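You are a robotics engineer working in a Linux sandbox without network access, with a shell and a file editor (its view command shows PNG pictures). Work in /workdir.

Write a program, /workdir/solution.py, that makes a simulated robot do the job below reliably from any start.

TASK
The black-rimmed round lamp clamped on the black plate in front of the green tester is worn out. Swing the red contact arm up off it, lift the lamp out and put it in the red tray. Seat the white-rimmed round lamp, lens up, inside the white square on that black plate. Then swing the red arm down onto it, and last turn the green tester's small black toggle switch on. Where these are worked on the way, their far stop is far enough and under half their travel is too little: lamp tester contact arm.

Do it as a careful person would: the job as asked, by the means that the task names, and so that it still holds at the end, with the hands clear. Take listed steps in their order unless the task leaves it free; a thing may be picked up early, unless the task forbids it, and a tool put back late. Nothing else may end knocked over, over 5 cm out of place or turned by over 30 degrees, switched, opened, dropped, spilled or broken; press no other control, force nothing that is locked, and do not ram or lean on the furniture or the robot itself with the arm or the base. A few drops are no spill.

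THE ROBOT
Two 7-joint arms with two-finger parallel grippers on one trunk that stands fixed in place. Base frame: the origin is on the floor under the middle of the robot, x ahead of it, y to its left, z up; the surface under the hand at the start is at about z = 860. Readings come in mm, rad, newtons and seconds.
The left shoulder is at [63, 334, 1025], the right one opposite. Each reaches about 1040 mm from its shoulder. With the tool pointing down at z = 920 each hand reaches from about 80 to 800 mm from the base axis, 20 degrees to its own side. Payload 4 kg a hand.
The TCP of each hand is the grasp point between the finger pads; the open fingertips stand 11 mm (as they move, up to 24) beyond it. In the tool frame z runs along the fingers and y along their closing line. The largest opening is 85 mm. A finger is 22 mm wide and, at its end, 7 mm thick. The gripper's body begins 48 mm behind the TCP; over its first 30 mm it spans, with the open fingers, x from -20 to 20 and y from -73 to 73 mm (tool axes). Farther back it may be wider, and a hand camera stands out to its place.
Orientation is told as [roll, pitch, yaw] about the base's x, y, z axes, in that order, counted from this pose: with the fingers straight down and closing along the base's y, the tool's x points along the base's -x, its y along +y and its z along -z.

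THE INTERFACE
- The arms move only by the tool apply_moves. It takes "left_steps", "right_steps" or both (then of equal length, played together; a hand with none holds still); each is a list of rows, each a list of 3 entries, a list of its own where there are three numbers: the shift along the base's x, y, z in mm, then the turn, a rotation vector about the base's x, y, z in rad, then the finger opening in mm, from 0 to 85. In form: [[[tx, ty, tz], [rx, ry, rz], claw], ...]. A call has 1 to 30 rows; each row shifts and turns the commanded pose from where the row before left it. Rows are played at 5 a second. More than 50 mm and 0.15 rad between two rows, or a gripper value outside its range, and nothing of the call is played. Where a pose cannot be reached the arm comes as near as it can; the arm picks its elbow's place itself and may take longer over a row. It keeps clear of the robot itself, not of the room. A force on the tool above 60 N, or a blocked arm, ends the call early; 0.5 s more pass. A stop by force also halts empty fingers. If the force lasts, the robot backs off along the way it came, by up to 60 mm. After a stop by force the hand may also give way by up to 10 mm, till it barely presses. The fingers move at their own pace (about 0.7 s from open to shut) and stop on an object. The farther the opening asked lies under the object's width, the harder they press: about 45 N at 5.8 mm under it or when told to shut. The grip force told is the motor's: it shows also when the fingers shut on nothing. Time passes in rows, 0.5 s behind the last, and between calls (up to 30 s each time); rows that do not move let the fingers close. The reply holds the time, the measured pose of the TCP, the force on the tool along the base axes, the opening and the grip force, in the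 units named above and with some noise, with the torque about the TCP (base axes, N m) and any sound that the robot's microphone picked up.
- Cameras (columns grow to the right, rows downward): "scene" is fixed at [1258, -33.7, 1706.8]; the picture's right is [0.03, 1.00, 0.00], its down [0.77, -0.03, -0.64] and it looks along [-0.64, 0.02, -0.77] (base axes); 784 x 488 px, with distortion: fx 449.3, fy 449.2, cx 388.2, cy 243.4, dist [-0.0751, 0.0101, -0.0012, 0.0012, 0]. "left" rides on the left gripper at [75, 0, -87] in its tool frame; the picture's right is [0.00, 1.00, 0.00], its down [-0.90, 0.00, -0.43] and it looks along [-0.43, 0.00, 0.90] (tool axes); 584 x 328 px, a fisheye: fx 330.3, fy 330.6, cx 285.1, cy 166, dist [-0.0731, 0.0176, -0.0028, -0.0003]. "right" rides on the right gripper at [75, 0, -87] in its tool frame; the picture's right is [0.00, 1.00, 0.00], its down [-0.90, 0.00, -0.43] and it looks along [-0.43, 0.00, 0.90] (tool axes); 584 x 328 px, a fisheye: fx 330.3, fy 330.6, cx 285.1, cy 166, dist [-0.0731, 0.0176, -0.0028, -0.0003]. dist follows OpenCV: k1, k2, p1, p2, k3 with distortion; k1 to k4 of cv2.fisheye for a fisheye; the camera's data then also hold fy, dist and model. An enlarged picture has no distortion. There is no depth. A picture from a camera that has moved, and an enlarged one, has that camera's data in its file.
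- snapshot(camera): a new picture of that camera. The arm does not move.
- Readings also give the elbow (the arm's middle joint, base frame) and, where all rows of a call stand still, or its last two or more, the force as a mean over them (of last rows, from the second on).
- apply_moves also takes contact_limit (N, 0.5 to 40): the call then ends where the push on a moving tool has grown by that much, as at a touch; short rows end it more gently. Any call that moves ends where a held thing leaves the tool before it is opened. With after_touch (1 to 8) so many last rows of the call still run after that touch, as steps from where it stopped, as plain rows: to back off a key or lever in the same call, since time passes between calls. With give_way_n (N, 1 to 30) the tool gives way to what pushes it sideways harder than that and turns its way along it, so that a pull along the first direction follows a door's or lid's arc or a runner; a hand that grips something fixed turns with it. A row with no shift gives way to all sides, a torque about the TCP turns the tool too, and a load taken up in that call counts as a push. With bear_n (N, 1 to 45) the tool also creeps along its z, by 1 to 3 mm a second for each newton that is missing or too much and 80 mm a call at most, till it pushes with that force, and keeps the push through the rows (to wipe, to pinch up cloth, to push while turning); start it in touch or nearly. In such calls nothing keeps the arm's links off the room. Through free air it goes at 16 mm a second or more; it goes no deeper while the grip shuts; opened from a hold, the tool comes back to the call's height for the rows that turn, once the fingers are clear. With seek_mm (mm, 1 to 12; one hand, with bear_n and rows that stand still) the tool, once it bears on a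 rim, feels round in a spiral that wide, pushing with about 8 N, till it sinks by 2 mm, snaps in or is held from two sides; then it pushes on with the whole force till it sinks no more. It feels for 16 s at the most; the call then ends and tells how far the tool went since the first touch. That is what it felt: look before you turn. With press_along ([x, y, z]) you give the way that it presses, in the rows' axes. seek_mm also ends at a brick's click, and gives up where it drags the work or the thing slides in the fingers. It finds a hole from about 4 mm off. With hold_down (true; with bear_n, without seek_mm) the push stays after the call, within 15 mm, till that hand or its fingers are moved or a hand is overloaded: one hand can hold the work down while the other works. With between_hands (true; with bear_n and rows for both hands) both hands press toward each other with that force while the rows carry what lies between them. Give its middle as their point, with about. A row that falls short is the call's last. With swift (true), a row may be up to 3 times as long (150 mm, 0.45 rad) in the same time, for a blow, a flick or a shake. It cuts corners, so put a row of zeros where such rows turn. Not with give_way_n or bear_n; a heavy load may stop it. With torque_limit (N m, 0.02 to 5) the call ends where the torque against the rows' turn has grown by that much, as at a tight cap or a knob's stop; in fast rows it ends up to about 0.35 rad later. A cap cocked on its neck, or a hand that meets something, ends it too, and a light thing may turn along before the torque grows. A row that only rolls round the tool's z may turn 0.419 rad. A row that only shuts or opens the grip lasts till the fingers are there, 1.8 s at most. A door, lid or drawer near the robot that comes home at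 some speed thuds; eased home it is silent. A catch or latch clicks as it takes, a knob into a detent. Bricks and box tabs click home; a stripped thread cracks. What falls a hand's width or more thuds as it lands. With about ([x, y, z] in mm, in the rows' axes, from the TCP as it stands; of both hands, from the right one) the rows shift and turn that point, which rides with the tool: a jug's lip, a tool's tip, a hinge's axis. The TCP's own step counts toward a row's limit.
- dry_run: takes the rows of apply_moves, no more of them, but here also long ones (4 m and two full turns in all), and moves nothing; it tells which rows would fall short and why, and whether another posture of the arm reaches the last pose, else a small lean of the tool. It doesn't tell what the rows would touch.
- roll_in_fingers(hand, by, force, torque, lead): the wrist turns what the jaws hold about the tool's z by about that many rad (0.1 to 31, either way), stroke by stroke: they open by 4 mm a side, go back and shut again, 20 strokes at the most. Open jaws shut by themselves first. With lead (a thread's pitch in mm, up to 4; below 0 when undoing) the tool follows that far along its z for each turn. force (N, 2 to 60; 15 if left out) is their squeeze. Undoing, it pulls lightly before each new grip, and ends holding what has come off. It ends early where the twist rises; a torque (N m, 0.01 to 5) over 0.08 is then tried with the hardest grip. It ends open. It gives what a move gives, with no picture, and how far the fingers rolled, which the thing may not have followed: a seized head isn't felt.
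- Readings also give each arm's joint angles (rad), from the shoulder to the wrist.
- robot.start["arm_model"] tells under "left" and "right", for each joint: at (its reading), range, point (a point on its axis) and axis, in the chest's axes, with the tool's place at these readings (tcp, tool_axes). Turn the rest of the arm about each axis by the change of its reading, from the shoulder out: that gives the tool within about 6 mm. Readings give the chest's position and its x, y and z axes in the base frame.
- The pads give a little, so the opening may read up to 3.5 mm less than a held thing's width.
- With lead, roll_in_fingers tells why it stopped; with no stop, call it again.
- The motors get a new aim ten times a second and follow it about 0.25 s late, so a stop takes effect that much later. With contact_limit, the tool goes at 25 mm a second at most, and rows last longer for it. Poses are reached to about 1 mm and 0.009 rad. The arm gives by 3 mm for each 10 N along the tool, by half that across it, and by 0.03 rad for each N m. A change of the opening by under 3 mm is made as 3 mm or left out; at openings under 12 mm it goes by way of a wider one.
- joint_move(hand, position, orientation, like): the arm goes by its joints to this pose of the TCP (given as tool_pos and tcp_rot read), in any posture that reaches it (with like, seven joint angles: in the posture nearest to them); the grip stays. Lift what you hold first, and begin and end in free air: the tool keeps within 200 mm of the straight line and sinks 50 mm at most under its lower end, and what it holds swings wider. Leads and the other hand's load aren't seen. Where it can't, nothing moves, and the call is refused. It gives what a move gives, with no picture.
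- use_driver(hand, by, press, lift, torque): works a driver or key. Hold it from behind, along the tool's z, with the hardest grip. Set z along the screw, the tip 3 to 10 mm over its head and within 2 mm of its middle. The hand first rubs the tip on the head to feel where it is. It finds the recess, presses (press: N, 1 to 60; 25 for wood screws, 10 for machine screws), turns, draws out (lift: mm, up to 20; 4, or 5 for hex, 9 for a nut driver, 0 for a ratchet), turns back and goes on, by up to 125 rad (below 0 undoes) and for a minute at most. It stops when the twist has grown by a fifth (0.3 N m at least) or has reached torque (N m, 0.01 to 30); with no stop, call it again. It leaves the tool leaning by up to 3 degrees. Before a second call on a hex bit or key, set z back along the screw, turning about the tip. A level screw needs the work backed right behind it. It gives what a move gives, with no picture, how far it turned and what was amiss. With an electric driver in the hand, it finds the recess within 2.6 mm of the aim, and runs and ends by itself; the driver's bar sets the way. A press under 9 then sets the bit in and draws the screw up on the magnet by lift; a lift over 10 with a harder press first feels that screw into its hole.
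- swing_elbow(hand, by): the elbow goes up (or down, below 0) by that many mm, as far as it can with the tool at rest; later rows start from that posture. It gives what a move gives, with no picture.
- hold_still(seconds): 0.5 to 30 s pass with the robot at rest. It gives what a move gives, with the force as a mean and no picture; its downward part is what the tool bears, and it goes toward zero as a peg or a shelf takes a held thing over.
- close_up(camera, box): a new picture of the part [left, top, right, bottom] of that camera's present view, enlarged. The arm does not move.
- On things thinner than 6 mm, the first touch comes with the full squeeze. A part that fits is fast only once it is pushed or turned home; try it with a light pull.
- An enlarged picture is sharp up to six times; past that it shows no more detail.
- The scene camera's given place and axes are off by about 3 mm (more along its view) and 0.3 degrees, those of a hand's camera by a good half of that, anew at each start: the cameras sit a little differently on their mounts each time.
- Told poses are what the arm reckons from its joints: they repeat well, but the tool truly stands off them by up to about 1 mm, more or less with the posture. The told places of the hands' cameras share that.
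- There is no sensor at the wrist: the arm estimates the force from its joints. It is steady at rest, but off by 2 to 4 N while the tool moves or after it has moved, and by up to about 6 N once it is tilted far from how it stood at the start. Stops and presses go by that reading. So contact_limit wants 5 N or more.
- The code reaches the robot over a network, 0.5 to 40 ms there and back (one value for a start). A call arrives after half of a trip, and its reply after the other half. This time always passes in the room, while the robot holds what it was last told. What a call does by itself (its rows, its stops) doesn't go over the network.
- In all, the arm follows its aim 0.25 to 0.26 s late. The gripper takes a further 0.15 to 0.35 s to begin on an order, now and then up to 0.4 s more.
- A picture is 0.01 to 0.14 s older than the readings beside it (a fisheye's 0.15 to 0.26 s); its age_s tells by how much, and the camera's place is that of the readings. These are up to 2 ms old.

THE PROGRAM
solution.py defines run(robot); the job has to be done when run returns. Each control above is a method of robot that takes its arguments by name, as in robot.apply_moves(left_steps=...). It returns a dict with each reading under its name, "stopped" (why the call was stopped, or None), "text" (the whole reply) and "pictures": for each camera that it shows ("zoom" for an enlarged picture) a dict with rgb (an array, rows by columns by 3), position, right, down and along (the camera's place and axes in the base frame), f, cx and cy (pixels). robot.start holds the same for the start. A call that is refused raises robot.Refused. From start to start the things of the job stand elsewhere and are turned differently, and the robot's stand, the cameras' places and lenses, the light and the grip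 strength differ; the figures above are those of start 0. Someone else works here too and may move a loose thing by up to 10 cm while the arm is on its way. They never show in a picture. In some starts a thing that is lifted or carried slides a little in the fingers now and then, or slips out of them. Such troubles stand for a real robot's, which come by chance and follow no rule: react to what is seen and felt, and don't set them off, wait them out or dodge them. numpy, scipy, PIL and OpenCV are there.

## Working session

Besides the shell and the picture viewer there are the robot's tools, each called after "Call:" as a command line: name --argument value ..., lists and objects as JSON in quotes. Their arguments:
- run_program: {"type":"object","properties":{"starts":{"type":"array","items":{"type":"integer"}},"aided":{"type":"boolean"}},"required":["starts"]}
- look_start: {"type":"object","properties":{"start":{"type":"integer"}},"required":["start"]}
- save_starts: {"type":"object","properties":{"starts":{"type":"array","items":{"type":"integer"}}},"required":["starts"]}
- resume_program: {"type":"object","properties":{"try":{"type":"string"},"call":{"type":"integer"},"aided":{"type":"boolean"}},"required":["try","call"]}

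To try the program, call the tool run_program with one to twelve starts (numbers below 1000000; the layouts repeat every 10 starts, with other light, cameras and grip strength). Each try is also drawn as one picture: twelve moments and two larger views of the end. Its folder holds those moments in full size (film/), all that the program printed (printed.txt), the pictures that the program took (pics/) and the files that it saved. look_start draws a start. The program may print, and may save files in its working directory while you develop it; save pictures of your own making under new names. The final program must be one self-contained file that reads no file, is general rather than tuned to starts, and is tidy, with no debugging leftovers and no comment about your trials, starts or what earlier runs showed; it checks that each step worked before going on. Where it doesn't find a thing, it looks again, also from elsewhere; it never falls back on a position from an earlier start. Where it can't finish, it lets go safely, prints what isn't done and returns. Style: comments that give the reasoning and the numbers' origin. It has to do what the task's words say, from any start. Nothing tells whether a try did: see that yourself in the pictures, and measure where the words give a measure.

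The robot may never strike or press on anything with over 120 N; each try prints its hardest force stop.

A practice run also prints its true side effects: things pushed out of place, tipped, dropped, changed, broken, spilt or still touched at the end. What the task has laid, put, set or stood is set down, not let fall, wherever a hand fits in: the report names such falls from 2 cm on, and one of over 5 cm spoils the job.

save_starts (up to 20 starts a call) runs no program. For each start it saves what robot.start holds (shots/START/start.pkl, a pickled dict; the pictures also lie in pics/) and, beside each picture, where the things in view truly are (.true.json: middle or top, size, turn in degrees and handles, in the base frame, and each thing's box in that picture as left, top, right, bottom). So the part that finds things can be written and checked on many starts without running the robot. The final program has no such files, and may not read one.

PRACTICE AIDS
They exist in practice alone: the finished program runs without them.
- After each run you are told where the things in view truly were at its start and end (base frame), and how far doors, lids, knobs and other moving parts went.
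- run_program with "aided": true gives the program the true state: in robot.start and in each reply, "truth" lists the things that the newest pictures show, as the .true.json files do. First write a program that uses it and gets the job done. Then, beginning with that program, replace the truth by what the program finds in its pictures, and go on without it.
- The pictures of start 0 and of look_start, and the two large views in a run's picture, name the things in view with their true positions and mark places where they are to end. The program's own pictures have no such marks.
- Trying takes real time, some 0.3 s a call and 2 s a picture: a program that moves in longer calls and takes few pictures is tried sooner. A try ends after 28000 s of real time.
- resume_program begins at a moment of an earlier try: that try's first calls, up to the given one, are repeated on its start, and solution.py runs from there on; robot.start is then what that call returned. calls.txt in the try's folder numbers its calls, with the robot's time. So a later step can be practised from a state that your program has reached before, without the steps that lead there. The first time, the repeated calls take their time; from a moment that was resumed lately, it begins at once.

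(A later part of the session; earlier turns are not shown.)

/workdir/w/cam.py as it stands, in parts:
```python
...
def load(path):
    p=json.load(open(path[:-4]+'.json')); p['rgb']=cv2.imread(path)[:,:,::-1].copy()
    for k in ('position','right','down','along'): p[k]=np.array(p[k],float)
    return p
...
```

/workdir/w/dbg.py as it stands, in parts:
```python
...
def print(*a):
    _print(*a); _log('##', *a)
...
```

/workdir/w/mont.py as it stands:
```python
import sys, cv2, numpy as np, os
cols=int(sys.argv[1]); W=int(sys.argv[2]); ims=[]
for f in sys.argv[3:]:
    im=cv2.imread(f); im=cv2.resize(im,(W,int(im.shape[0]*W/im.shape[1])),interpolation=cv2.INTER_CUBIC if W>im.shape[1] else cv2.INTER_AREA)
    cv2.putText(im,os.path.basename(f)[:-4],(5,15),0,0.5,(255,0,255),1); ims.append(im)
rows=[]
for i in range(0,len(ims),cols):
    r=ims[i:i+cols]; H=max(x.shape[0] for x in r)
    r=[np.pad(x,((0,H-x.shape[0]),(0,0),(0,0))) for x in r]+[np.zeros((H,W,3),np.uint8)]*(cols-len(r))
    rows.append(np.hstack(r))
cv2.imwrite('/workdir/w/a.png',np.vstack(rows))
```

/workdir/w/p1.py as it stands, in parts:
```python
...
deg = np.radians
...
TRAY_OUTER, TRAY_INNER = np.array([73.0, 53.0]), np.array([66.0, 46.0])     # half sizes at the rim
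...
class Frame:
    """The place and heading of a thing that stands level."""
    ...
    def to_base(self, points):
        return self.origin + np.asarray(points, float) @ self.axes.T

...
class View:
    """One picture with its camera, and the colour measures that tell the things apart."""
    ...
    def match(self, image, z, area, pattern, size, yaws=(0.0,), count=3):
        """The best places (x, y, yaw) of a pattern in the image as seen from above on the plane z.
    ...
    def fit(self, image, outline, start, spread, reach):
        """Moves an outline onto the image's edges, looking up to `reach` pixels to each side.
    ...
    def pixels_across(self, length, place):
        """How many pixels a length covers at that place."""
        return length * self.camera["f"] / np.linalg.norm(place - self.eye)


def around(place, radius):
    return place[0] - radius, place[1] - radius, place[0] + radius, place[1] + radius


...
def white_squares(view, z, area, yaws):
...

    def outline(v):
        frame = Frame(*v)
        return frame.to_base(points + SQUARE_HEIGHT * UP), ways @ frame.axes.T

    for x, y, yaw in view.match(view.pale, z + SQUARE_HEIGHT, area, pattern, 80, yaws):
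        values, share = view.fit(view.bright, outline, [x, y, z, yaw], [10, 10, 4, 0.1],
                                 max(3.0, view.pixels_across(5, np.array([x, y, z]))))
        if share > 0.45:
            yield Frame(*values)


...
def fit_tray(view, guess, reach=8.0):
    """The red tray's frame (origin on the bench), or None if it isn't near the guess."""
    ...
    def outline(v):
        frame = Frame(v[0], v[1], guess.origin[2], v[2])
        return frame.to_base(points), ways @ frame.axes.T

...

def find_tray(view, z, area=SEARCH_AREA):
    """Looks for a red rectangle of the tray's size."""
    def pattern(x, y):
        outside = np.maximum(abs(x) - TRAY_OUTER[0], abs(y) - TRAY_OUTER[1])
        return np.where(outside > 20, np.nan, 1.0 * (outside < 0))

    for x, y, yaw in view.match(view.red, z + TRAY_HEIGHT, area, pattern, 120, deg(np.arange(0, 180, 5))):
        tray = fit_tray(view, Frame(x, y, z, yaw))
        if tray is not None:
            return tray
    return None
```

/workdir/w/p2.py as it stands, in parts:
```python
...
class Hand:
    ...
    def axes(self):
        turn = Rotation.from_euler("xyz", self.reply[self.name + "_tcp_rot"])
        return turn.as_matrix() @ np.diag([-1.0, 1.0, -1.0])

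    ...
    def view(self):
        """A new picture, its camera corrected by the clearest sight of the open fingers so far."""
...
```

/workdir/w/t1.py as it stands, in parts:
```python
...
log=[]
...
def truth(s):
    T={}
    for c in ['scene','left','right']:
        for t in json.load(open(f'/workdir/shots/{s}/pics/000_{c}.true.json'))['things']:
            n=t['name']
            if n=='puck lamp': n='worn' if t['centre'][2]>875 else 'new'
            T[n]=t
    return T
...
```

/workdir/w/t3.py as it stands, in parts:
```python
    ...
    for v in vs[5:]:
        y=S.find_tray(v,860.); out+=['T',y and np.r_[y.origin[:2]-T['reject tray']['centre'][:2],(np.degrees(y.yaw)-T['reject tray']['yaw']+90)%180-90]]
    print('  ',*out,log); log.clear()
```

Call:
run_program --starts '[4,6,7,9]'

```text
start 4: the program ran to its end; ended at 181 s after 118 calls; force stops 0; side effects: none; picture: runs/011_start4/film.png
truly, at the start (base frame, mm): lamp tester contact arm middle [486.0, -175.0, 911.0], turned to 88.0 degrees (shut 0.0, open 88.0); puck lamp middle [540.0, -175.0, 883.0], turned 180.0 degrees; reject tray middle [795.0, 109.0, 875.0], turned -22.0 degrees; puck lamp middle [594.0, -58.0, 865.0], turned -133.0 degrees; lamp tester nest top [540.0, -175.0, 878.0], turned 180.0 degrees; lamp tester switch middle [590.0, -250.0, 923.0], turned to -25.0 degrees (shut -25.0, open 25.0); pass tray middle [370.0, 72.0, 875.0], turned 180.0 degrees; lamp tester dial middle [444.0, -254.0, 920.0], turned to 0.0 degrees (shut 0.0, open 180.0); fuse middle [770.0, 4.0, 862.0], turned 172.0 degrees
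truly, at the end (base frame, mm): lamp tester contact arm middle [486.0, -175.0, 911.0], turned to 88.0 degrees (shut 0.0, open 88.0); puck lamp middle [795.0, 108.0, 869.0], turned -48.0 degrees; reject tray middle [795.0, 109.0, 875.0], turned -22.0 degrees; puck lamp middle [540.0, -174.0, 883.0], turned 172.0 degrees; lamp tester nest top [540.0, -175.0, 878.0], turned 180.0 degrees; lamp tester switch middle [590.0, -250.0, 937.0], turned to 25.0 degrees (shut -25.0, open 25.0); lamp tester dial middle [444.0, -254.0, 920.0], turned to 0.0 degrees (shut 0.0, open 180.0); pass tray middle [370.0, 72.0, 875.0], turned 180.0 degrees; fuse test key middle [780.0, -225.0, 927.0], slid to -0.0 (shut 0.0, open 5.0)
truly, parts that move: lamp tester contact arm turns from 0 (shut) to 88 (open) degrees: 88 at the start, -0 to 88 on the way, 88 at the end; lamp tester switch turns from -25 (shut) to 25 (open) degrees: -25 at the start, -25 to 25 on the way, 25 at the end; lamp tester dial turns from 0 (shut) to 180 (open) degrees: 0 at the start, 0 to 0 on the way, 0 at the end; fuse test key slides from 0 (shut) to 5 (open) mm: -0 at the start, -0 to -0 on the way, -0 at the end
The job is done.

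start 6: the program ran to its end; ended at 99 s after 66 calls; force stops 0; side effects: none; picture: runs/011_start6/film.png
truly, at the start (base frame, mm): lamp tester contact arm middle [486.0, -125.0, 911.0], turned to 88.0 degrees (shut 0.0, open 88.0); puck lamp middle [540.0, -125.0, 883.0], turned 180.0 degrees; reject tray middle [847.0, 144.0, 875.0], turned 23.0 degrees; puck lamp middle [587.0, 74.0, 865.0], turned 170.0 degrees; lamp tester nest top [540.0, -125.0, 878.0], turned 180.0 degrees; lamp tester switch middle [590.0, -200.0, 923.0], turned to -25.0 degrees (shut -25.0, open 25.0); pass tray middle [370.0, 101.0, 875.0], turned 180.0 degrees; lamp tester dial middle [444.0, -204.0, 920.0], turned to 0.0 degrees (shut 0.0, open 180.0); fuse middle [770.0, 33.0, 862.0], turned 172.0 degrees; fuse middle [830.0, 21.0, 862.0], turned -166.0 degrees; fuse test key middle [780.0, -175.0, 927.0], slid to -0.0 (shut 0.0, open 5.0)
truly, at the end (base frame, mm): lamp tester contact arm middle [451.0, -125.0, 946.0], turned to -0.0 degrees (shut 0.0, open 88.0); puck lamp middle [775.0, 206.0, 865.0], turned -123.0 degrees; reject tray middle [847.0, 143.0, 875.0], turned 23.0 degrees; puck lamp middle [587.0, 74.0, 865.0], turned 170.0 degrees; lamp tester nest top [540.0, -125.0, 878.0], turned 180.0 degrees; lamp tester switch middle [590.0, -200.0, 923.0], turned to -25.0 degrees (shut -25.0, open 25.0); lamp tester dial middle [444.0, -204.0, 920.0], turned to 0.0 degrees (shut 0.0, open 180.0); fuse middle [770.0, 33.0, 862.0], turned 172.0 degrees; fuse middle [830.0, 21.0, 862.0], turned -166.0 degrees; fuse middle [890.0, 33.0, 862.0], turned 178.0 degrees; fuse middle [950.0, 21.0, 862.0], turned -175.0 degrees; fuse test key middle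 [780.0, -175.0, 927.0], slid to -0.0 (shut 0.0, open 5.0); pass tray middle [370.0, 101.0, 875.0], turned 180.0 degrees; pliers middle [1100.0, 148.0, 868.0], turned 174.0 degrees
truly, parts that move: lamp tester contact arm turns from 0 (shut) to 88 (open) degrees: 88 at the start, -0 to 88 on the way, -0 at the end; lamp tester switch turns from -25 (shut) to 25 (open) degrees: -25 at the start, -25 to -25 on the way, -25 at the end; lamp tester dial turns from 0 (shut) to 180 (open) degrees: 0 at the start, 0 to 0 on the way, 0 at the end; fuse test key slides from 0 (shut) to 5 (open) mm: -0 at the start, -0 to -0 on the way, -0 at the end
Stopped: the red tray was not where it had been seen. Not done: put the black-rimmed lamp in the red tray; seat the white-rimmed lamp in the white square; swing the red arm down; turn the toggle switch on.

start 7: the program ran to its end; ended at 198 s after 133 calls; force stops 0; side effects: none; picture: runs/011_start7/film.png
truly, at the start (base frame, mm): lamp tester contact arm middle [486.0, -125.0, 911.0], turned to 88.0 degrees (shut 0.0, open 88.0); puck lamp middle [540.0, -125.0, 883.0], turned 180.0 degrees; reject tray middle [755.0, 39.0, 875.0], turned 14.0 degrees; puck lamp middle [609.0, 145.0, 865.0], turned -97.0 degrees; lamp tester nest top [540.0, -125.0, 878.0], turned 180.0 degrees; lamp tester switch middle [590.0, -200.0, 923.0], turned to -25.0 degrees (shut -25.0, open 25.0); lamp tester dial middle [444.0, -204.0, 920.0], turned to 0.0 degrees (shut 0.0, open 180.0); pass tray middle [370.0, 8.0, 875.0], turned 180.0 degrees
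truly, at the end (base frame, mm): lamp tester contact arm middle [486.0, -125.0, 911.0], turned to 88.0 degrees (shut 0.0, open 88.0); puck lamp middle [755.0, 38.0, 869.0], turned -138.0 degrees; reject tray middle [755.0, 39.0, 875.0], turned 14.0 degrees; puck lamp middle [541.0, -126.0, 883.0], turned -165.0 degrees; lamp tester nest top [540.0, -125.0, 878.0], turned 180.0 degrees; lamp tester switch middle [590.0, -200.0, 937.0], turned to 25.0 degrees (shut -25.0, open 25.0); lamp tester dial middle [444.0, -204.0, 920.0], turned to 0.0 degrees (shut 0.0, open 180.0); fuse test key middle [780.0, -175.0, 927.0], slid to -0.0 (shut 0.0, open 5.0); pass tray middle [370.0, 8.0, 875.0], turned 180.0 degrees
truly, parts that move: lamp tester contact arm turns from 0 (shut) to 88 (open) degrees: 88 at the start, -0 to 88 on the way, 88 at the end; lamp tester switch turns from -25 (shut) to 25 (open) degrees: -25 at the start, -25 to 25 on the way, 25 at the end; lamp tester dial turns from 0 (shut) to 180 (open) degrees: 0 at the start, 0 to 0 on the way, 0 at the end; fuse test key slides from 0 (shut) to 5 (open) mm: -0 at the start, -0 to -0 on the way, -0 at the end; hot air dial turns from 0 (shut) to 140 (open) degrees: 0 at the start, 0 to 0 on the way, 0 at the end
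Trying again: the white-rimmed lamp has been moved.
The job is done.

start 9: the program ran to its end; ended at 98 s after 66 calls; force stops 0; side effects: none; picture: runs/011_start9/film.png
truly, at the start (base frame, mm): lamp tester contact arm middle [536.0, -125.0, 911.0], turned to 88.0 degrees (shut 0.0, open 88.0); puck lamp middle [590.0, -125.0, 883.0], turned 180.0 degrees; reject tray middle [908.0, 52.0, 875.0], turned 75.0 degrees; puck lamp middle [612.0, 72.0, 865.0], turned -8.0 degrees; lamp tester nest top [590.0, -125.0, 878.0], turned 180.0 degrees; lamp tester switch middle [640.0, -200.0, 923.0], turned to -25.0 degrees (shut -25.0, open 25.0); lamp tester dial middle [494.0, -204.0, 920.0], turned to 0.0 degrees (shut 0.0, open 180.0); pass tray middle [420.0, 8.0, 875.0], turned 180.0 degrees
truly, at the end (base frame, mm): lamp tester contact arm middle [501.0, -125.0, 946.0], turned to -0.0 degrees (shut 0.0, open 88.0); puck lamp middle [821.0, 80.0, 865.0], turned -74.0 degrees; reject tray middle [908.0, 52.0, 875.0], turned 75.0 degrees; puck lamp middle [612.0, 72.0, 865.0], turned -8.0 degrees; lamp tester nest top [590.0, -125.0, 878.0], turned 180.0 degrees; lamp tester switch middle [640.0, -200.0, 923.0], turned to -25.0 degrees (shut -25.0, open 25.0); fuse middle [820.0, -60.0, 862.0], turned 172.0 degrees; lamp tester dial middle [494.0, -204.0, 920.0], turned to 0.0 degrees (shut 0.0, open 180.0); fuse middle [880.0, -72.0, 862.0], turned -166.0 degrees; fuse middle [940.0, -60.0, 862.0], turned 178.0 degrees; fuse test key middle [830.0, -175.0, 927.0], slid to -0.0 (shut 0.0, open 5.0); fuse middle [1000.0, -72.0, 862.0], turned -175.0 degrees; pass tray middle [420.0, 8.0, 875.0], turned 180.0 degrees; pliers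 middle [1150.0, 55.0, 868.0], turned 174.0 degrees; cross screwdriver middle [1160.0, -42.0, 875.0], turned -172.0 degrees
truly, parts that move: lamp tester contact arm turns from 0 (shut) to 88 (open) degrees: 88 at the start, -0 to 88 on the way, -0 at the end; lamp tester switch turns from -25 (shut) to 25 (open) degrees: -25 at the start, -25 to -25 on the way, -25 at the end; lamp tester dial turns from 0 (shut) to 180 (open) degrees: 0 at the start, 0 to 0 on the way, 0 at the end; fuse test key slides from 0 (shut) to 5 (open) mm: -0 at the start, -0 to -0 on the way, -0 at the end; hot air dial turns from 0 (shut) to 140 (open) degrees: 0 at the start, 0 to 0 on the way, 0 at the end
Stopped: the red tray was not where it had been seen. Not done: put the black-rimmed lamp in the red tray; seat the white-rimmed lamp in the white square; swing the red arm down; turn the toggle switch on.
```

```bash
cd /workdir; tail -32 runs/011_start6/log.txt | cut -c1-200; tail -28 runs/011_start9/log.txt | cut -c1-200; ls runs/011_start6/pics runs/011_start9/pics | grep png
```

```text
    fit_tray None
49 carry_out>discard_worn>put_in_tray>search snapshot {'camera': 'scene'}
    fit_tray [840.  142.9 858.5  22.8]
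50 discard_worn>put_in_tray>settle>go l [782.9 188.3 925.7] [-39.1  40.1] F [ 2.4 -1.5 -1.1] w 63.2 26.6   
51 rry_out>discard_worn>put_in_tray>settle>rest l [783.  188.1 925.3] [-39.1  40. ] F [ 2.4 -1.6 -1.2] w 63.2 26.9   
52 discard_worn>put_in_tray>settle>go l [782.8 189.  926. ] [-38.6  40. ] F [ 1.4 -1.4 -1.6] w 63.2 27.9   
53 rry_out>discard_worn>put_in_tray>settle>rest l [782.8 189.1 926.1] [-38.7  40. ] F [ 1.4 -1.3 -1.6] w 63.2 26.6   
54 carry_out>discard_worn>put_in_tray>view snapshot {'camera': 'left'}
    fit_tray None
    fit_tray None
    fit_tray None
55 carry_out>discard_worn>put_in_tray>search snapshot {'camera': 'scene'}
    fit_tray [840.2 143.  858.5  22.6]
56 discard_worn>put_in_tray>settle>go l [782.8 189.  926. ] [-38.7  40. ] F [ 1.4 -1.3 -1.6] w 63.2 26.5   
57 rry_out>discard_worn>put_in_tray>settle>rest l [782.8 189.  926. ] [-38.7  40. ] F [ 1.5 -1.3 -1.6] w 63.2 26.4   
58 carry_out>discard_worn>put_in_tray>view snapshot {'camera': 'left'}
    fit_tray None
    fit_tray None
    fit_tray None
59 carry_out>discard_worn>put_in_tray>search snapshot {'camera': 'scene'}
    fit_tray [840.2 143.  858.5  22.6]
60 discard_worn>put_in_tray>settle>go l [782.8 189.  926. ] [-38.7  40. ] F [ 1.4 -1.3 -1.6] w 63.2 26.9   
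61 rry_out>discard_worn>put_in_tray>settle>rest l [782.8 189.1 926. ] [-38.7  40. ] F [ 1.4 -1.3 -1.6] w 63.2 26.4   
62 carry_out>discard_worn>put_in_tray>view snapshot {'camera': 'left'}
    fit_tray None
    fit_tray None
    fit_tray None
63 let_go>go l [783.  189.4 917.4] [-38.6  40. ] F [ 0.4 -2.3  1.4] w 63.2 26.6 STOP row 7 (left hand): the force on the tool changed by as much as w  
64 let_go>rest l [783.  189.4 917.4] [-38.6  40. ] F [ 0.3 -2.6  1.1] w 76.0 0.1   
65 let_go>go l [782.9 188.8 932.9] [-38.6  40. ] F [ 0.2  0.1 -1.4] w 76.0 0.1   
66 let_go>rise>go l [ 718.3  240.5 1029.9] [-38.6  40.1] F [ 0.9 -2.2 -1.6] w 76.0 0.1   
## Stopped: the red tray was not where it had been seen. Not done: put the black-rimmed lamp in the red tray; seat the white-rimmed lamp in the white square; swing the red arm down; turn the toggle sw
51 rry_out>discard_worn>put_in_tray>settle>rest l [849.9  75.  926.2] [-18.1  40. ] F [0.8 3.5 0.7] w 58.9 33.9   
52 discard_worn>put_in_tray>settle>go l [851.5  74.3 924.9] [-18.1  40. ] F [0.4 3.4 1.1] w 58.9 33.7   
53 rry_out>discard_worn>put_in_tray>settle>rest l [851.5  74.2 925.1] [-18.1  40. ] F [0.4 3.4 1.1] w 58.9 33.9   
54 carry_out>discard_worn>put_in_tray>view snapshot {'camera': 'left'}
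    fit_tray None
    fit_tray None
    fit_tray None
55 carry_out>discard_worn>put_in_tray>search snapshot {'camera': 'scene'}
    fit_tray [920.8  51.5 858.5  74.8]
56 discard_worn>put_in_tray>settle>go l [851.5  74.3 925. ] [-18.1  40. ] F [0.5 3.4 1. ] w 58.9 34.1   
57 rry_out>discard_worn>put_in_tray>settle>rest l [851.5  74.3 925. ] [-18.1  40. ] F [0.5 3.4 1.1] w 58.9 33.5   
58 carry_out>discard_worn>put_in_tray>view snapshot {'camera': 'left'}
    fit_tray None
    fit_tray None
    fit_tray None
59 carry_out>discard_worn>put_in_tray>search snapshot {'camera': 'scene'}
    fit_tray [920.7  51.5 858.5  74.8]
60 discard_worn>put_in_tray>settle>go l [851.5  74.2 925.1] [-18.1  40. ] F [0.5 3.4 1. ] w 58.9 34.1   
61 rry_out>discard_worn>put_in_tray>settle>rest l [851.5  74.2 925. ] [-18.1  40. ] F [0.5 3.4 1. ] w 58.9 33.9   
62 carry_out>discard_worn>put_in_tray>view snapshot {'camera': 'left'}
    fit_tray None
    fit_tray None
    fit_tray None
63 let_go>go l [851.7  74.2 921.7] [-18.   40.5] F [1.  1.5 2.2] w 58.9 33.9 STOP row 7 (left hand): the force on the tool changed by as much as w  
64 let_go>rest l [851.8  74.2 921.8] [-18.  40.] F [0.9 2.4 1.1] w 71.7 0.0   
65 let_go>go l [851.8  74.6 937.7] [-18.  40.] F [0.9 3.9 0.5] w 71.7 0.1   
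66 let_go>rise>go l [ 776.8   98.9 1029.8] [-18.  40.] F [0.4 3.8 0.9] w 71.7 0.0   
## Stopped: the red tray was not where it had been seen. Not done: put the black-rimmed lamp in the red tray; seat the white-rimmed lamp in the white square; swing the red arm down; turn the toggle sw
000_left.png
000_right.png
000_scene.png
001_left.png
004_right.png
007_scene.png
011_right.png
035_right.png
042_left.png
047_left.png
057_scene.png
061_left.png
062_scene.png
067_left.png
068_scene.png
071_left.png
072_scene.png
075_left.png
000_left.png
000_right.png
000_scene.png
001_left.png
004_right.png
007_scene.png
013_right.png
034_right.png
039_left.png
043_left.png
053_scene.png
059_left.png
060_scene.png
065_left.png
066_scene.png
069_left.png
070_scene.png
073_left.png
```

```bash
cd /workdir; python3 w/mont.py 2 800 runs/011_start6/pics/{047_left,061_left}.png runs/011_start9/pics/{043_left,059_left}.png; sed -n 30,62p runs/011_start9/log.txt | cut -c1-170;  sed -n 36,60p runs/011_start6/log.txt | cut -c1-170
```

```text
23 see_plate>look_at>settle>go r [ 586.  -125.7 1029.3] [ 0.1 -0.1] F [-1.   0.5  0.6] w 84.8 0.0   
24 see_arm>see_plate>look_at>settle>rest r [ 585.7 -125.9 1028.3] [ 0.1 -0.1] F [-1.   0.4  0. ] w 84.8 0.0   
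25 see_plate>look_at>settle>go r [ 587.  -127.3 1030.6] [ 0.1 -0.1] F [-1.9  0.4  0.2] w 84.8 0.1   
26 see_arm>see_plate>look_at>settle>rest r [ 587.  -127.2 1030.6] [ 0.1 -0.1] F [-1.8  0.7  0.2] w 84.8 0.2   
27 out>raise_arm>see_arm>see_plate>look_at>view snapshot {'camera': 'right'}
    camera_error (array([ 0.8,  2.5, -0.3]), np.float64(0.06998495678290292))
    refind_plate [ 592.3 -126.5  876.5    0.3]
    arm_angle 91
28 carry_out>raise_arm>park r [ 462.7 -304.2 1149.9] [ 4.  -0.1] F [-0.6  0.   1.4] w 84.8 0.1   [0.054, 0.218, -0.01, 1.278, 0.003, 1.649, 0.007]
29 locate>look_at>settle>go l [ 590.5  -49.7 1031.7] [-89.7  40. ] F [ 0.2  1.  -2. ] w 85.1 0.0   
30 discard_worn>locate>look_at>settle>rest l [ 590.1  -51.  1030.4] [-89.7  40. ] F [-0.4  1.5 -1.6] w 85.1 0.0   
31 carry_out>discard_worn>locate>look_at>view snapshot {'camera': 'left'}
    camera_error (array([ 2.7, -0.6, -3.1]), np.float64(0.7633984720259994))
    fit_lamp [ 590.1 -127.3  877.8]
32 carry_out>discard_worn>pick>go l [ 589.5  -43.1 1030.2] [-89.7  40.1] F [-0.4  1.6 -1.1] w 85.1 0.1   
33 discard_worn>pick>settle>go l [ 590.7 -123.9  934.4] [-89.7  40. ] F [-1.3  2.  -0.8] w 85.1 0.1   
34 carry_out>discard_worn>pick>settle>rest l [ 590.8 -123.9  933.7] [-89.7  40. ] F [-0.7  1.5 -0.7] w 85.1 0.0   
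35 carry_out>discard_worn>pick>view snapshot {'camera': 'left'}
    camera_error (array([ 2.8, -0.3, -3.4]), np.float64(0.5876145392074732))
    fit_lamp [ 590.9 -126.4  878.2]
    refind_plate [ 590.9 -126.3  878.3    0.2]
36 discard_worn>pick>settle>go l [ 591.5 -122.8  914. ] [-89.7  40.1] F [ 0.2  2.4 -1.6] w 77.1 0.0   
37 carry_out>discard_worn>pick>settle>rest l [ 591.2 -122.9  913.8] [-89.7  40. ] F [ 0.2  2.4 -1.5] w 77.1 0.0   
38 carry_out>discard_worn>pick>go l [ 591.4 -122.7  901.8] [-89.7  40. ] F [0.9 3.1 0.7] w 77.1 0.1 STOP row 17 (left hand): the force on the tool changed by as much as  
39 carry_out>discard_worn>pick>go l [ 591.1 -122.6  903.9] [-89.7  40. ] F [-0.4  1.6 -2.2] w 77.1 0.1   
40 carry_out>discard_worn>pick>rest l [ 591.4 -122.6  905.1] [-89.6  40. ] F [ 0.5  1.3 -1.9] w 62.7 42.6   
41 carry_out>discard_worn>pick>go l [ 591.4 -122.6  925.1] [-89.7  40. ] F [-1.4  2.3 -1.9] w 62.7 43.2   
42 carry_out>discard_worn>pick>go l [590.9   2.8 926.2] [-89.7  40. ] F [ 0.9  3.2 -1.4] w 62.7 42.7   
43 carry_out>discard_worn>put_in_tray>search snapshot {'camera': 'scene'}
    fit_tray [907.7  55.  858.5  75.2]
44 discard_worn>put_in_tray>settle>go l [836.2  78.3 925.5] [-18.5  40. ] F [0.9 3.6 0.8] w 58.9 33.5   
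45 rry_out>discard_worn>put_in_tray>settle>rest l [837.2  76.7 925.1] [-18.6  40. ] F [-0.1  3.8  0.6] w 58.9 34.2   
46 discard_worn>put_in_tray>settle>go l [837.5  78.8 926. ] [-18.1  40. ] F [-0.1  3.3  1.8] w 58.9 33.8   
    refind_plate [ 542.  -124.7  876.5    0.1]
    arm_angle 90
28 carry_out>raise_arm>park r [ 462.9 -304.1 1149.9] [4. 0.] F [ 0.  -1.4  3.1] w 85.2 0.0   [0.063, 0.216, 0.005, 1.279, -0.005, 1.646, 0.012]
29 locate>look_at>settle>go l [ 532.7  -56.5 1030. ] [-89.9  40. ] F [ 0.6 -0.6  0.2] w 85.2 0.0   
30 discard_worn>locate>look_at>settle>rest l [ 532.6  -55.9 1030.5] [-89.7  40. ] F [ 0.5 -0.7  0.1] w 85.2 0.0   
31 locate>look_at>settle>go l [ 534.1  -56.7 1029.9] [-90.2  40. ] F [-1.4 -0.3 -0.1] w 85.2 0.1   
32 discard_worn>locate>look_at>settle>rest l [ 534.3  -56.4 1030.3] [-90.2  40. ] F [-1.5  0.1 -0.1] w 85.2 0.1   
33 carry_out>discard_worn>locate>look_at>view snapshot {'camera': 'left'}
    camera_error (array([0. , 0.2, 0.8]), np.float64(0.8105970826534108))
    fit_lamp [ 541.7 -126.1  879.4]
34 carry_out>discard_worn>pick>go l [ 542.1  -43.  1029.7] [-90.3  40.1] F [-1.3 -2.  -0.4] w 85.2 0.0   
35 discard_worn>pick>settle>go l [ 542.5 -122.2  935.4] [-90.3  40. ] F [-0.3 -0.7  0.3] w 85.2 0.1   
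36 carry_out>discard_worn>pick>settle>rest l [ 542.2 -122.3  935.4] [-90.2  40. ] F [-0.2 -1.2  0.1] w 85.2 0.0   
37 carry_out>discard_worn>pick>view snapshot {'camera': 'left'}
    camera_error (array([0.1, 0.3, 0.5]), np.float64(0.5935959015496995))
    fit_lamp [ 541.3 -125.8  878.1]
    refind_plate [ 541.2 -125.7  877.7    0.1]
38 discard_worn>pick>settle>go l [ 541.5 -122.5  913.2] [-90.2  40. ] F [-0.6 -0.6 -1.2] w 77.2 0.1   
39 carry_out>discard_worn>pick>settle>rest l [ 541.5 -122.2  913.7] [-90.2  40. ] F [-0.5 -0.6 -0.6] w 77.2 0.0   
40 carry_out>discard_worn>pick>go l [ 541.4 -122.   902. ] [-90.3  40. ] F [ 0.2 -0.1  0.2] w 77.6 0.3 STOP row 17 (left hand): the force on the tool changed by as much a
41 carry_out>discard_worn>pick>go l [ 541.5 -122.8  904.4] [-90.2  40. ] F [ 1.  -0.8 -1.9] w 77.2 0.0   
42 carry_out>discard_worn>pick>rest l [ 541.7 -122.6  905.3] [-90.2  40. ] F [ 0.4 -0.1  1.1] w 63.2 26.7   
43 carry_out>discard_worn>pick>go l [ 541.5 -122.   925.1] [-90.3  40. ] F [ 0.4  0.9 -1.8] w 63.2 26.9   
44 carry_out>discard_worn>pick>go l [541.6   5.1 925.4] [-90.3  40. ] F [ 0.7 -0.5 -1.8] w 63.2 26.9   
45 carry_out>discard_worn>put_in_tray>search snapshot {'camera': 'scene'}
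```

View /workdir/w/a.png

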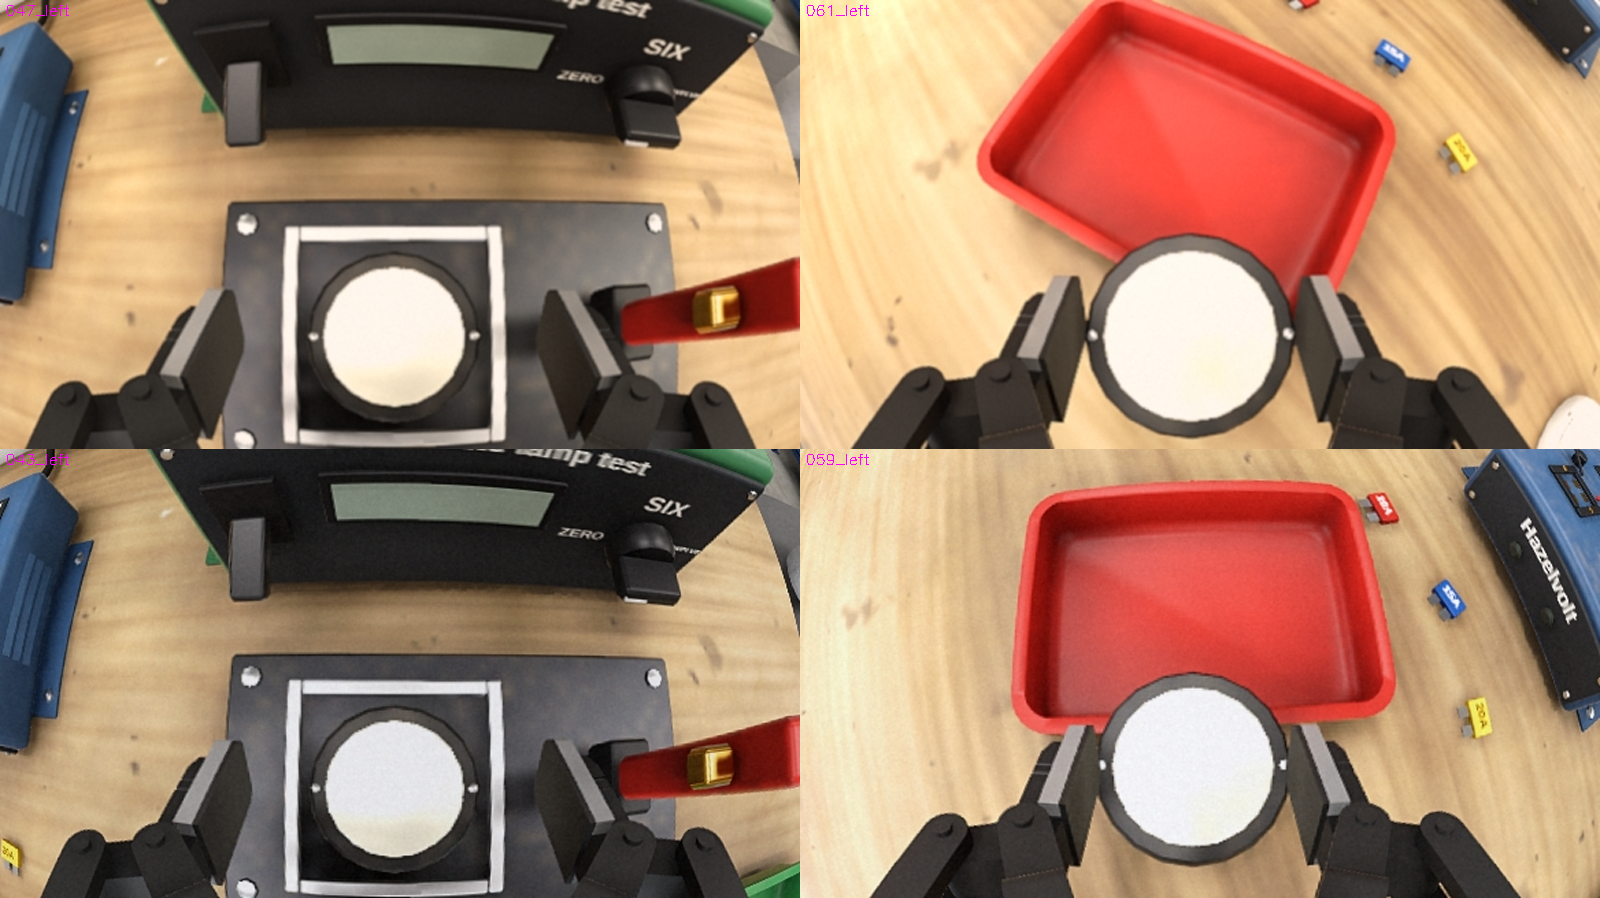

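```bash
cd /workdir; cat > w/t9.py <<'E'
from t1 import *
from cam import load
import cv2
ims=[]
for f,s in (('runs/011_start6/pics/061_left.png',6),('runs/011_start9/pics/059_left.png',9)):
    T=truth(s)['reject tray']; c=np.array(T['centre']); v=S.View(load(f))
    def pattern(x, y):
        outside = np.maximum(abs(x) - S.TRAY_OUTER[0], abs(y) - S.TRAY_OUTER[1])
        return np.where(outside > 20, np.nan, 1.0 * (outside < 0))
    print(c,T['yaw'],np.array(v.match(v.red, 858.5+30, S.around(c,250), pattern, 120, S.deg(np.arange(0, 180, 5)))))
    y=S.find_tray(v,858.5,S.around(c,250)); print(y and y.origin,log); log.clear()
    y=S.fit_tray(v,S.Frame(c[0],c[1],858.5,S.deg(T['yaw']))); print(y and y.origin,log); log.clear()
    ims.append(v.red)
cv2.imwrite('w/a.png',np.hstack(ims))
E
python3 w/t9.py
```

```text
[847. 144. 875.] 23.0 [[851.  144.    0.4]
 [879.  156.    0.4]
 [827.  126.    0.5]]
None [0.0, 0.0, 0.0]
None [0.0]
[908.  52. 875.] 75.0 [[908.   52.    1.3]
 [900.   22.    1.3]
 [916.   82.    1.3]]
[908.6  51.3 858.5] [0.71]
[908.6  51.3 858.5] [0.71][ WARN:0@2.114] global loadsave.cpp:1063 imwrite_ Unsupported depth image for selected encoder is fallbacked to CV_8U.
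```

View /workdir/w/a.png

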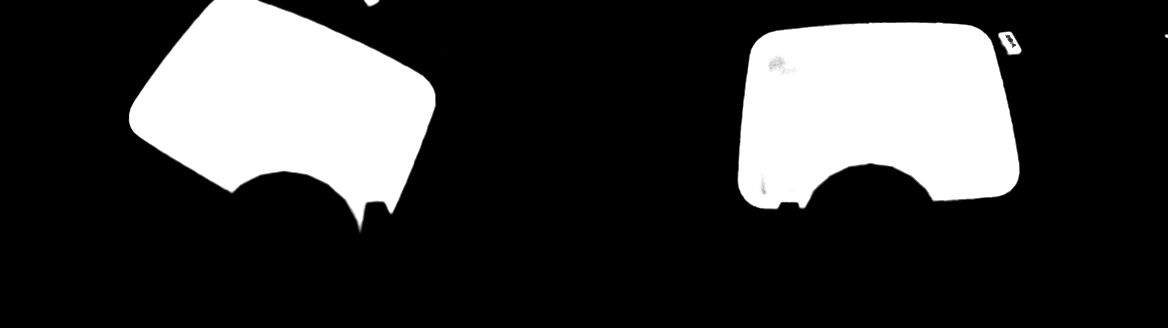

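```bash
cd /workdir; python3 - <<'E'
p=open('w/p1.py').read()
old=p[p.index("    def outline(v):\n        frame = Frame(v[0], v[1], guess.origin[2], v[2])"):p.index("def find_tray(")]
p=p.replace(old,'''    def outline(v):
        frame = Frame(*v)
        return frame.to_base(points), ways @ frame.axes.T

    values, share = view.fit(view.red, outline, [*guess.origin, guess.yaw], [15, 15, 4, 0.2],
                             max(3.0, view.pixels_across(reach, guess.origin)))
    return Frame(*values) if share > 0.3 else None


''')
open('w/p1.py','w').write(p)
E
python3 w/t9.py 2>&1 | grep -v WARN; sed -i "s/y.origin\[:2\]-T\['reject tray'\]\['centre'\]\[:2\]/y.origin+[0,0,15]-T['reject tray']['centre']/" w/t1.py w/t3.py; python3 w/t1.py $(seq 0 19) | sed 's/.* T / /'; python3 w/t3.py | grep ' T '; python3 - <<'E'
import sys; sys.path.insert(0,'w')
from t3 import *
for d in sorted(glob.glob('runs/01[01]_start*')+glob.glob('runs/008_start*')):
    s=int(d.split('start')[1]); T=truth(s)['reject tray']; c=np.array(T['centre'])
    for f in sorted(glob.glob(d+'/pics/*left.png')):
        v=S.View(load(f))
        if np.linalg.norm(v.eye[:2]-c[:2])<130:
            y=S.find_tray(v,858.5,S.around(c,250)); print(f[5:],(v.eye-c),y and y.origin+[0,0,15]-c,log); log.clear()
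E
```

```text
[847. 144. 875.] 23.0 [[851.  144.    0.4]
 [879.  156.    0.4]
 [827.  126.    0.5]]
[847.9 145.  862.3] [0.71]
[847.9 145.  862.3] [0.71]
[908.  52. 875.] 75.0 [[908.   52.    1.3]
 [900.   22.    1.3]
 [916.   82.    1.3]]
[908.9  51.1 857.5] [0.71]
[908.9  51.1 857.5] [0.71]
 [-0.5 -1.3  1.   0.6] [1.0] 0.66 0.81 2.7
 [-0.6  2.5  0.4 -0.1] [0.48] 0.73 0.68 2.7
 [-0.3 -4.9  0.  -0.1] [1.0] 1.0 0.56 2.6
 [18.7 15.  46.8 -0.5] [0.97] 0.81 0.81 2.6
 None [0.2, 0.0, 0.0] 1.0 0.87 2.7
 [ 2.3  1.6  0.2 -0.1] [1.0] 0.62 0.94 2.5
 [-5.5 -1.   0.7 -0.3] [0.5] 0.87 0.75 2.5
 [-0.3 -1.1  0.6  0.6] [0.5] 0.76 0.81 2.4
 [-10.3  -5.3 -24.3  -0.1] [1.0] 1.0 1.0 2.6
 [1.4 2.4 0.3 0.1] [0.63] 1.0 0.76 2.5
 [30.6 -4.5 31.8  0.8] [0.51] 1.0 0.81 2.5
 [10.2  5.5 14.2  0.3] [1.0] 0.61 0.87 2.7
 [ 4.9 -8.5 -0.8  0.2] [0.82] 0.75 0.94 2.6
 [ 5.5 -0.9  0.3 -0.4] [1.0] 0.81 0.81 2.6
 [ 0.3 -4.6 -0.4  0.5] [0.6] 1.0 0.62 2.7
 [-2.7  0.7  0.6 -0.1] [1.0] 1.0 0.75 2.7
 [  2.2   7.4 -11.9  -0.7] [0.98] 0.85 0.74 2.5
 [-2.2 -6.4  0.4  0.5] [1.0] 0.81 0.95 2.6
 [-5.2  2.8  0.6 -0. ] [1.0] 0.94 0.87 2.5
 [-6.1 -1.1 -0.   0. ] [0.65] 1.0 0.62 2.4
008_start0/pics/051_left.png [-69.4  17.2 166.2] None [0.29, 0.09, 0.27]
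008_start0/pics/054_left.png [ -5.3   1.1 165.9] [0.6 2.  0.7] [0.42]
008_start0/pics/063_left.png [-72.7  19.3 270.3] [0.9 2.1 1.2] [1.0]
008_start2/pics/055_left.png [-33.4  47.9 166.2] [1.3 0.4 3.3] [0.68]
008_start2/pics/058_left.png [  1.5   0.8 166.2] [1.3 0.1 2.9] [0.55]
008_start2/pics/068_left.png [-71.4   8.6 269.8] [1.1 1.2 3.2] [1.0]
010_start1/pics/061_left.png [-78.   26.9 166.1] None [0.07, 0.12, 0.01]
010_start1/pics/064_left.png [-10.9   0.2 166.2] [ 0.2 -0.   2.4] [0.5]
010_start1/pics/075_left.png [-77.5  23.6 270.3] [0.2 0.6 1.8] [1.0]
010_start3/pics/061_left.png [-60.5  39.4 165.4] [-2.2 -2.1  0.9] [0.73]
010_start3/pics/067_left.png [ -2.1  -2.2 166.6] [-1.8 -2.   1.3] [0.53]
010_start3/pics/077_left.png [-74.3  13.4 270.1] [-2.5 -1.7  1.6] [1.0]
010_start5/pics/059_left.png [-32.1  64.3 167.1] [ 2.7 -1.  -3.1] [0.73]
010_start5/pics/063_left.png [ -0.7   2.7 165.9] [ 2.6 -1.  -3. ] [0.58]
010_start5/pics/075_left.png [-72.   15.7 270.1] [ 2.5  1.7 -2.3] [1.0]
011_start4/pics/057_left.png [-46.5 -54.4 166.5] [ 1.1 -0.2  1.5] [0.68]
011_start4/pics/063_left.png [ -1.8  -0.7 166.4] [1.1 0.2 1.3] [0.58]
011_start4/pics/073_left.png [-71.1  18.6 270. ] [ 0.6 -0.3  2.1] [1.0]
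011_start6/pics/061_left.png [-57.7  46.  165.5] [0.9 1.  2.3] [0.71]
011_start6/pics/067_left.png [-63.5  44.3 166.2] [0.9 0.8 2.4] [0.71]
011_start6/pics/071_left.png [-63.5  44.3 166.1] [0.9 0.8 2.4] [0.71]
011_start6/pics/075_left.png [-63.5  44.3 166.1] [0.9 0.7 2.2] [0.71]
011_start7/pics/057_left.png [-49.4  51.9 166.8] [2.9 0.1 0.9] [0.73]
011_start7/pics/061_left.png [ -0.7   0.7 166.3] [ 2.7 -0.1  0.3] [0.58]
011_start7/pics/071_left.png [-68.2  30.2 269.9] [2.6 1.2 1.8] [1.0]
011_start9/pics/059_left.png [-68.9  26.5 165.9] [ 0.9 -0.9 -2.5] [0.71]
011_start9/pics/065_left.png [-54.8  22.2 165.3] [ 0.9 -0.9 -2.6] [0.56]
011_start9/pics/069_left.png [-54.8  22.2 165.3] [ 0.9 -1.  -2.7] [0.56]
011_start9/pics/073_left.png [-54.9  22.1 165.3] [ 0.8 -1.  -2.7] [0.56]Traceback (most recent call last):
  File "/workdir/w/t3.py", line 23, in <module>
    for s,T,err,e2,vs in sets():
                         ~~~~^^
  File "/workdir/w/t3.py", line 19, in sets
    vs.append(S.View(pic,A@err[h]))
                         ~^~~~~~~
ValueError: setting an array element with a sequence. The requested array has an inhomogeneous shape after 1 dimensions. The detected shape was (2,) + inhomogeneous part.
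```

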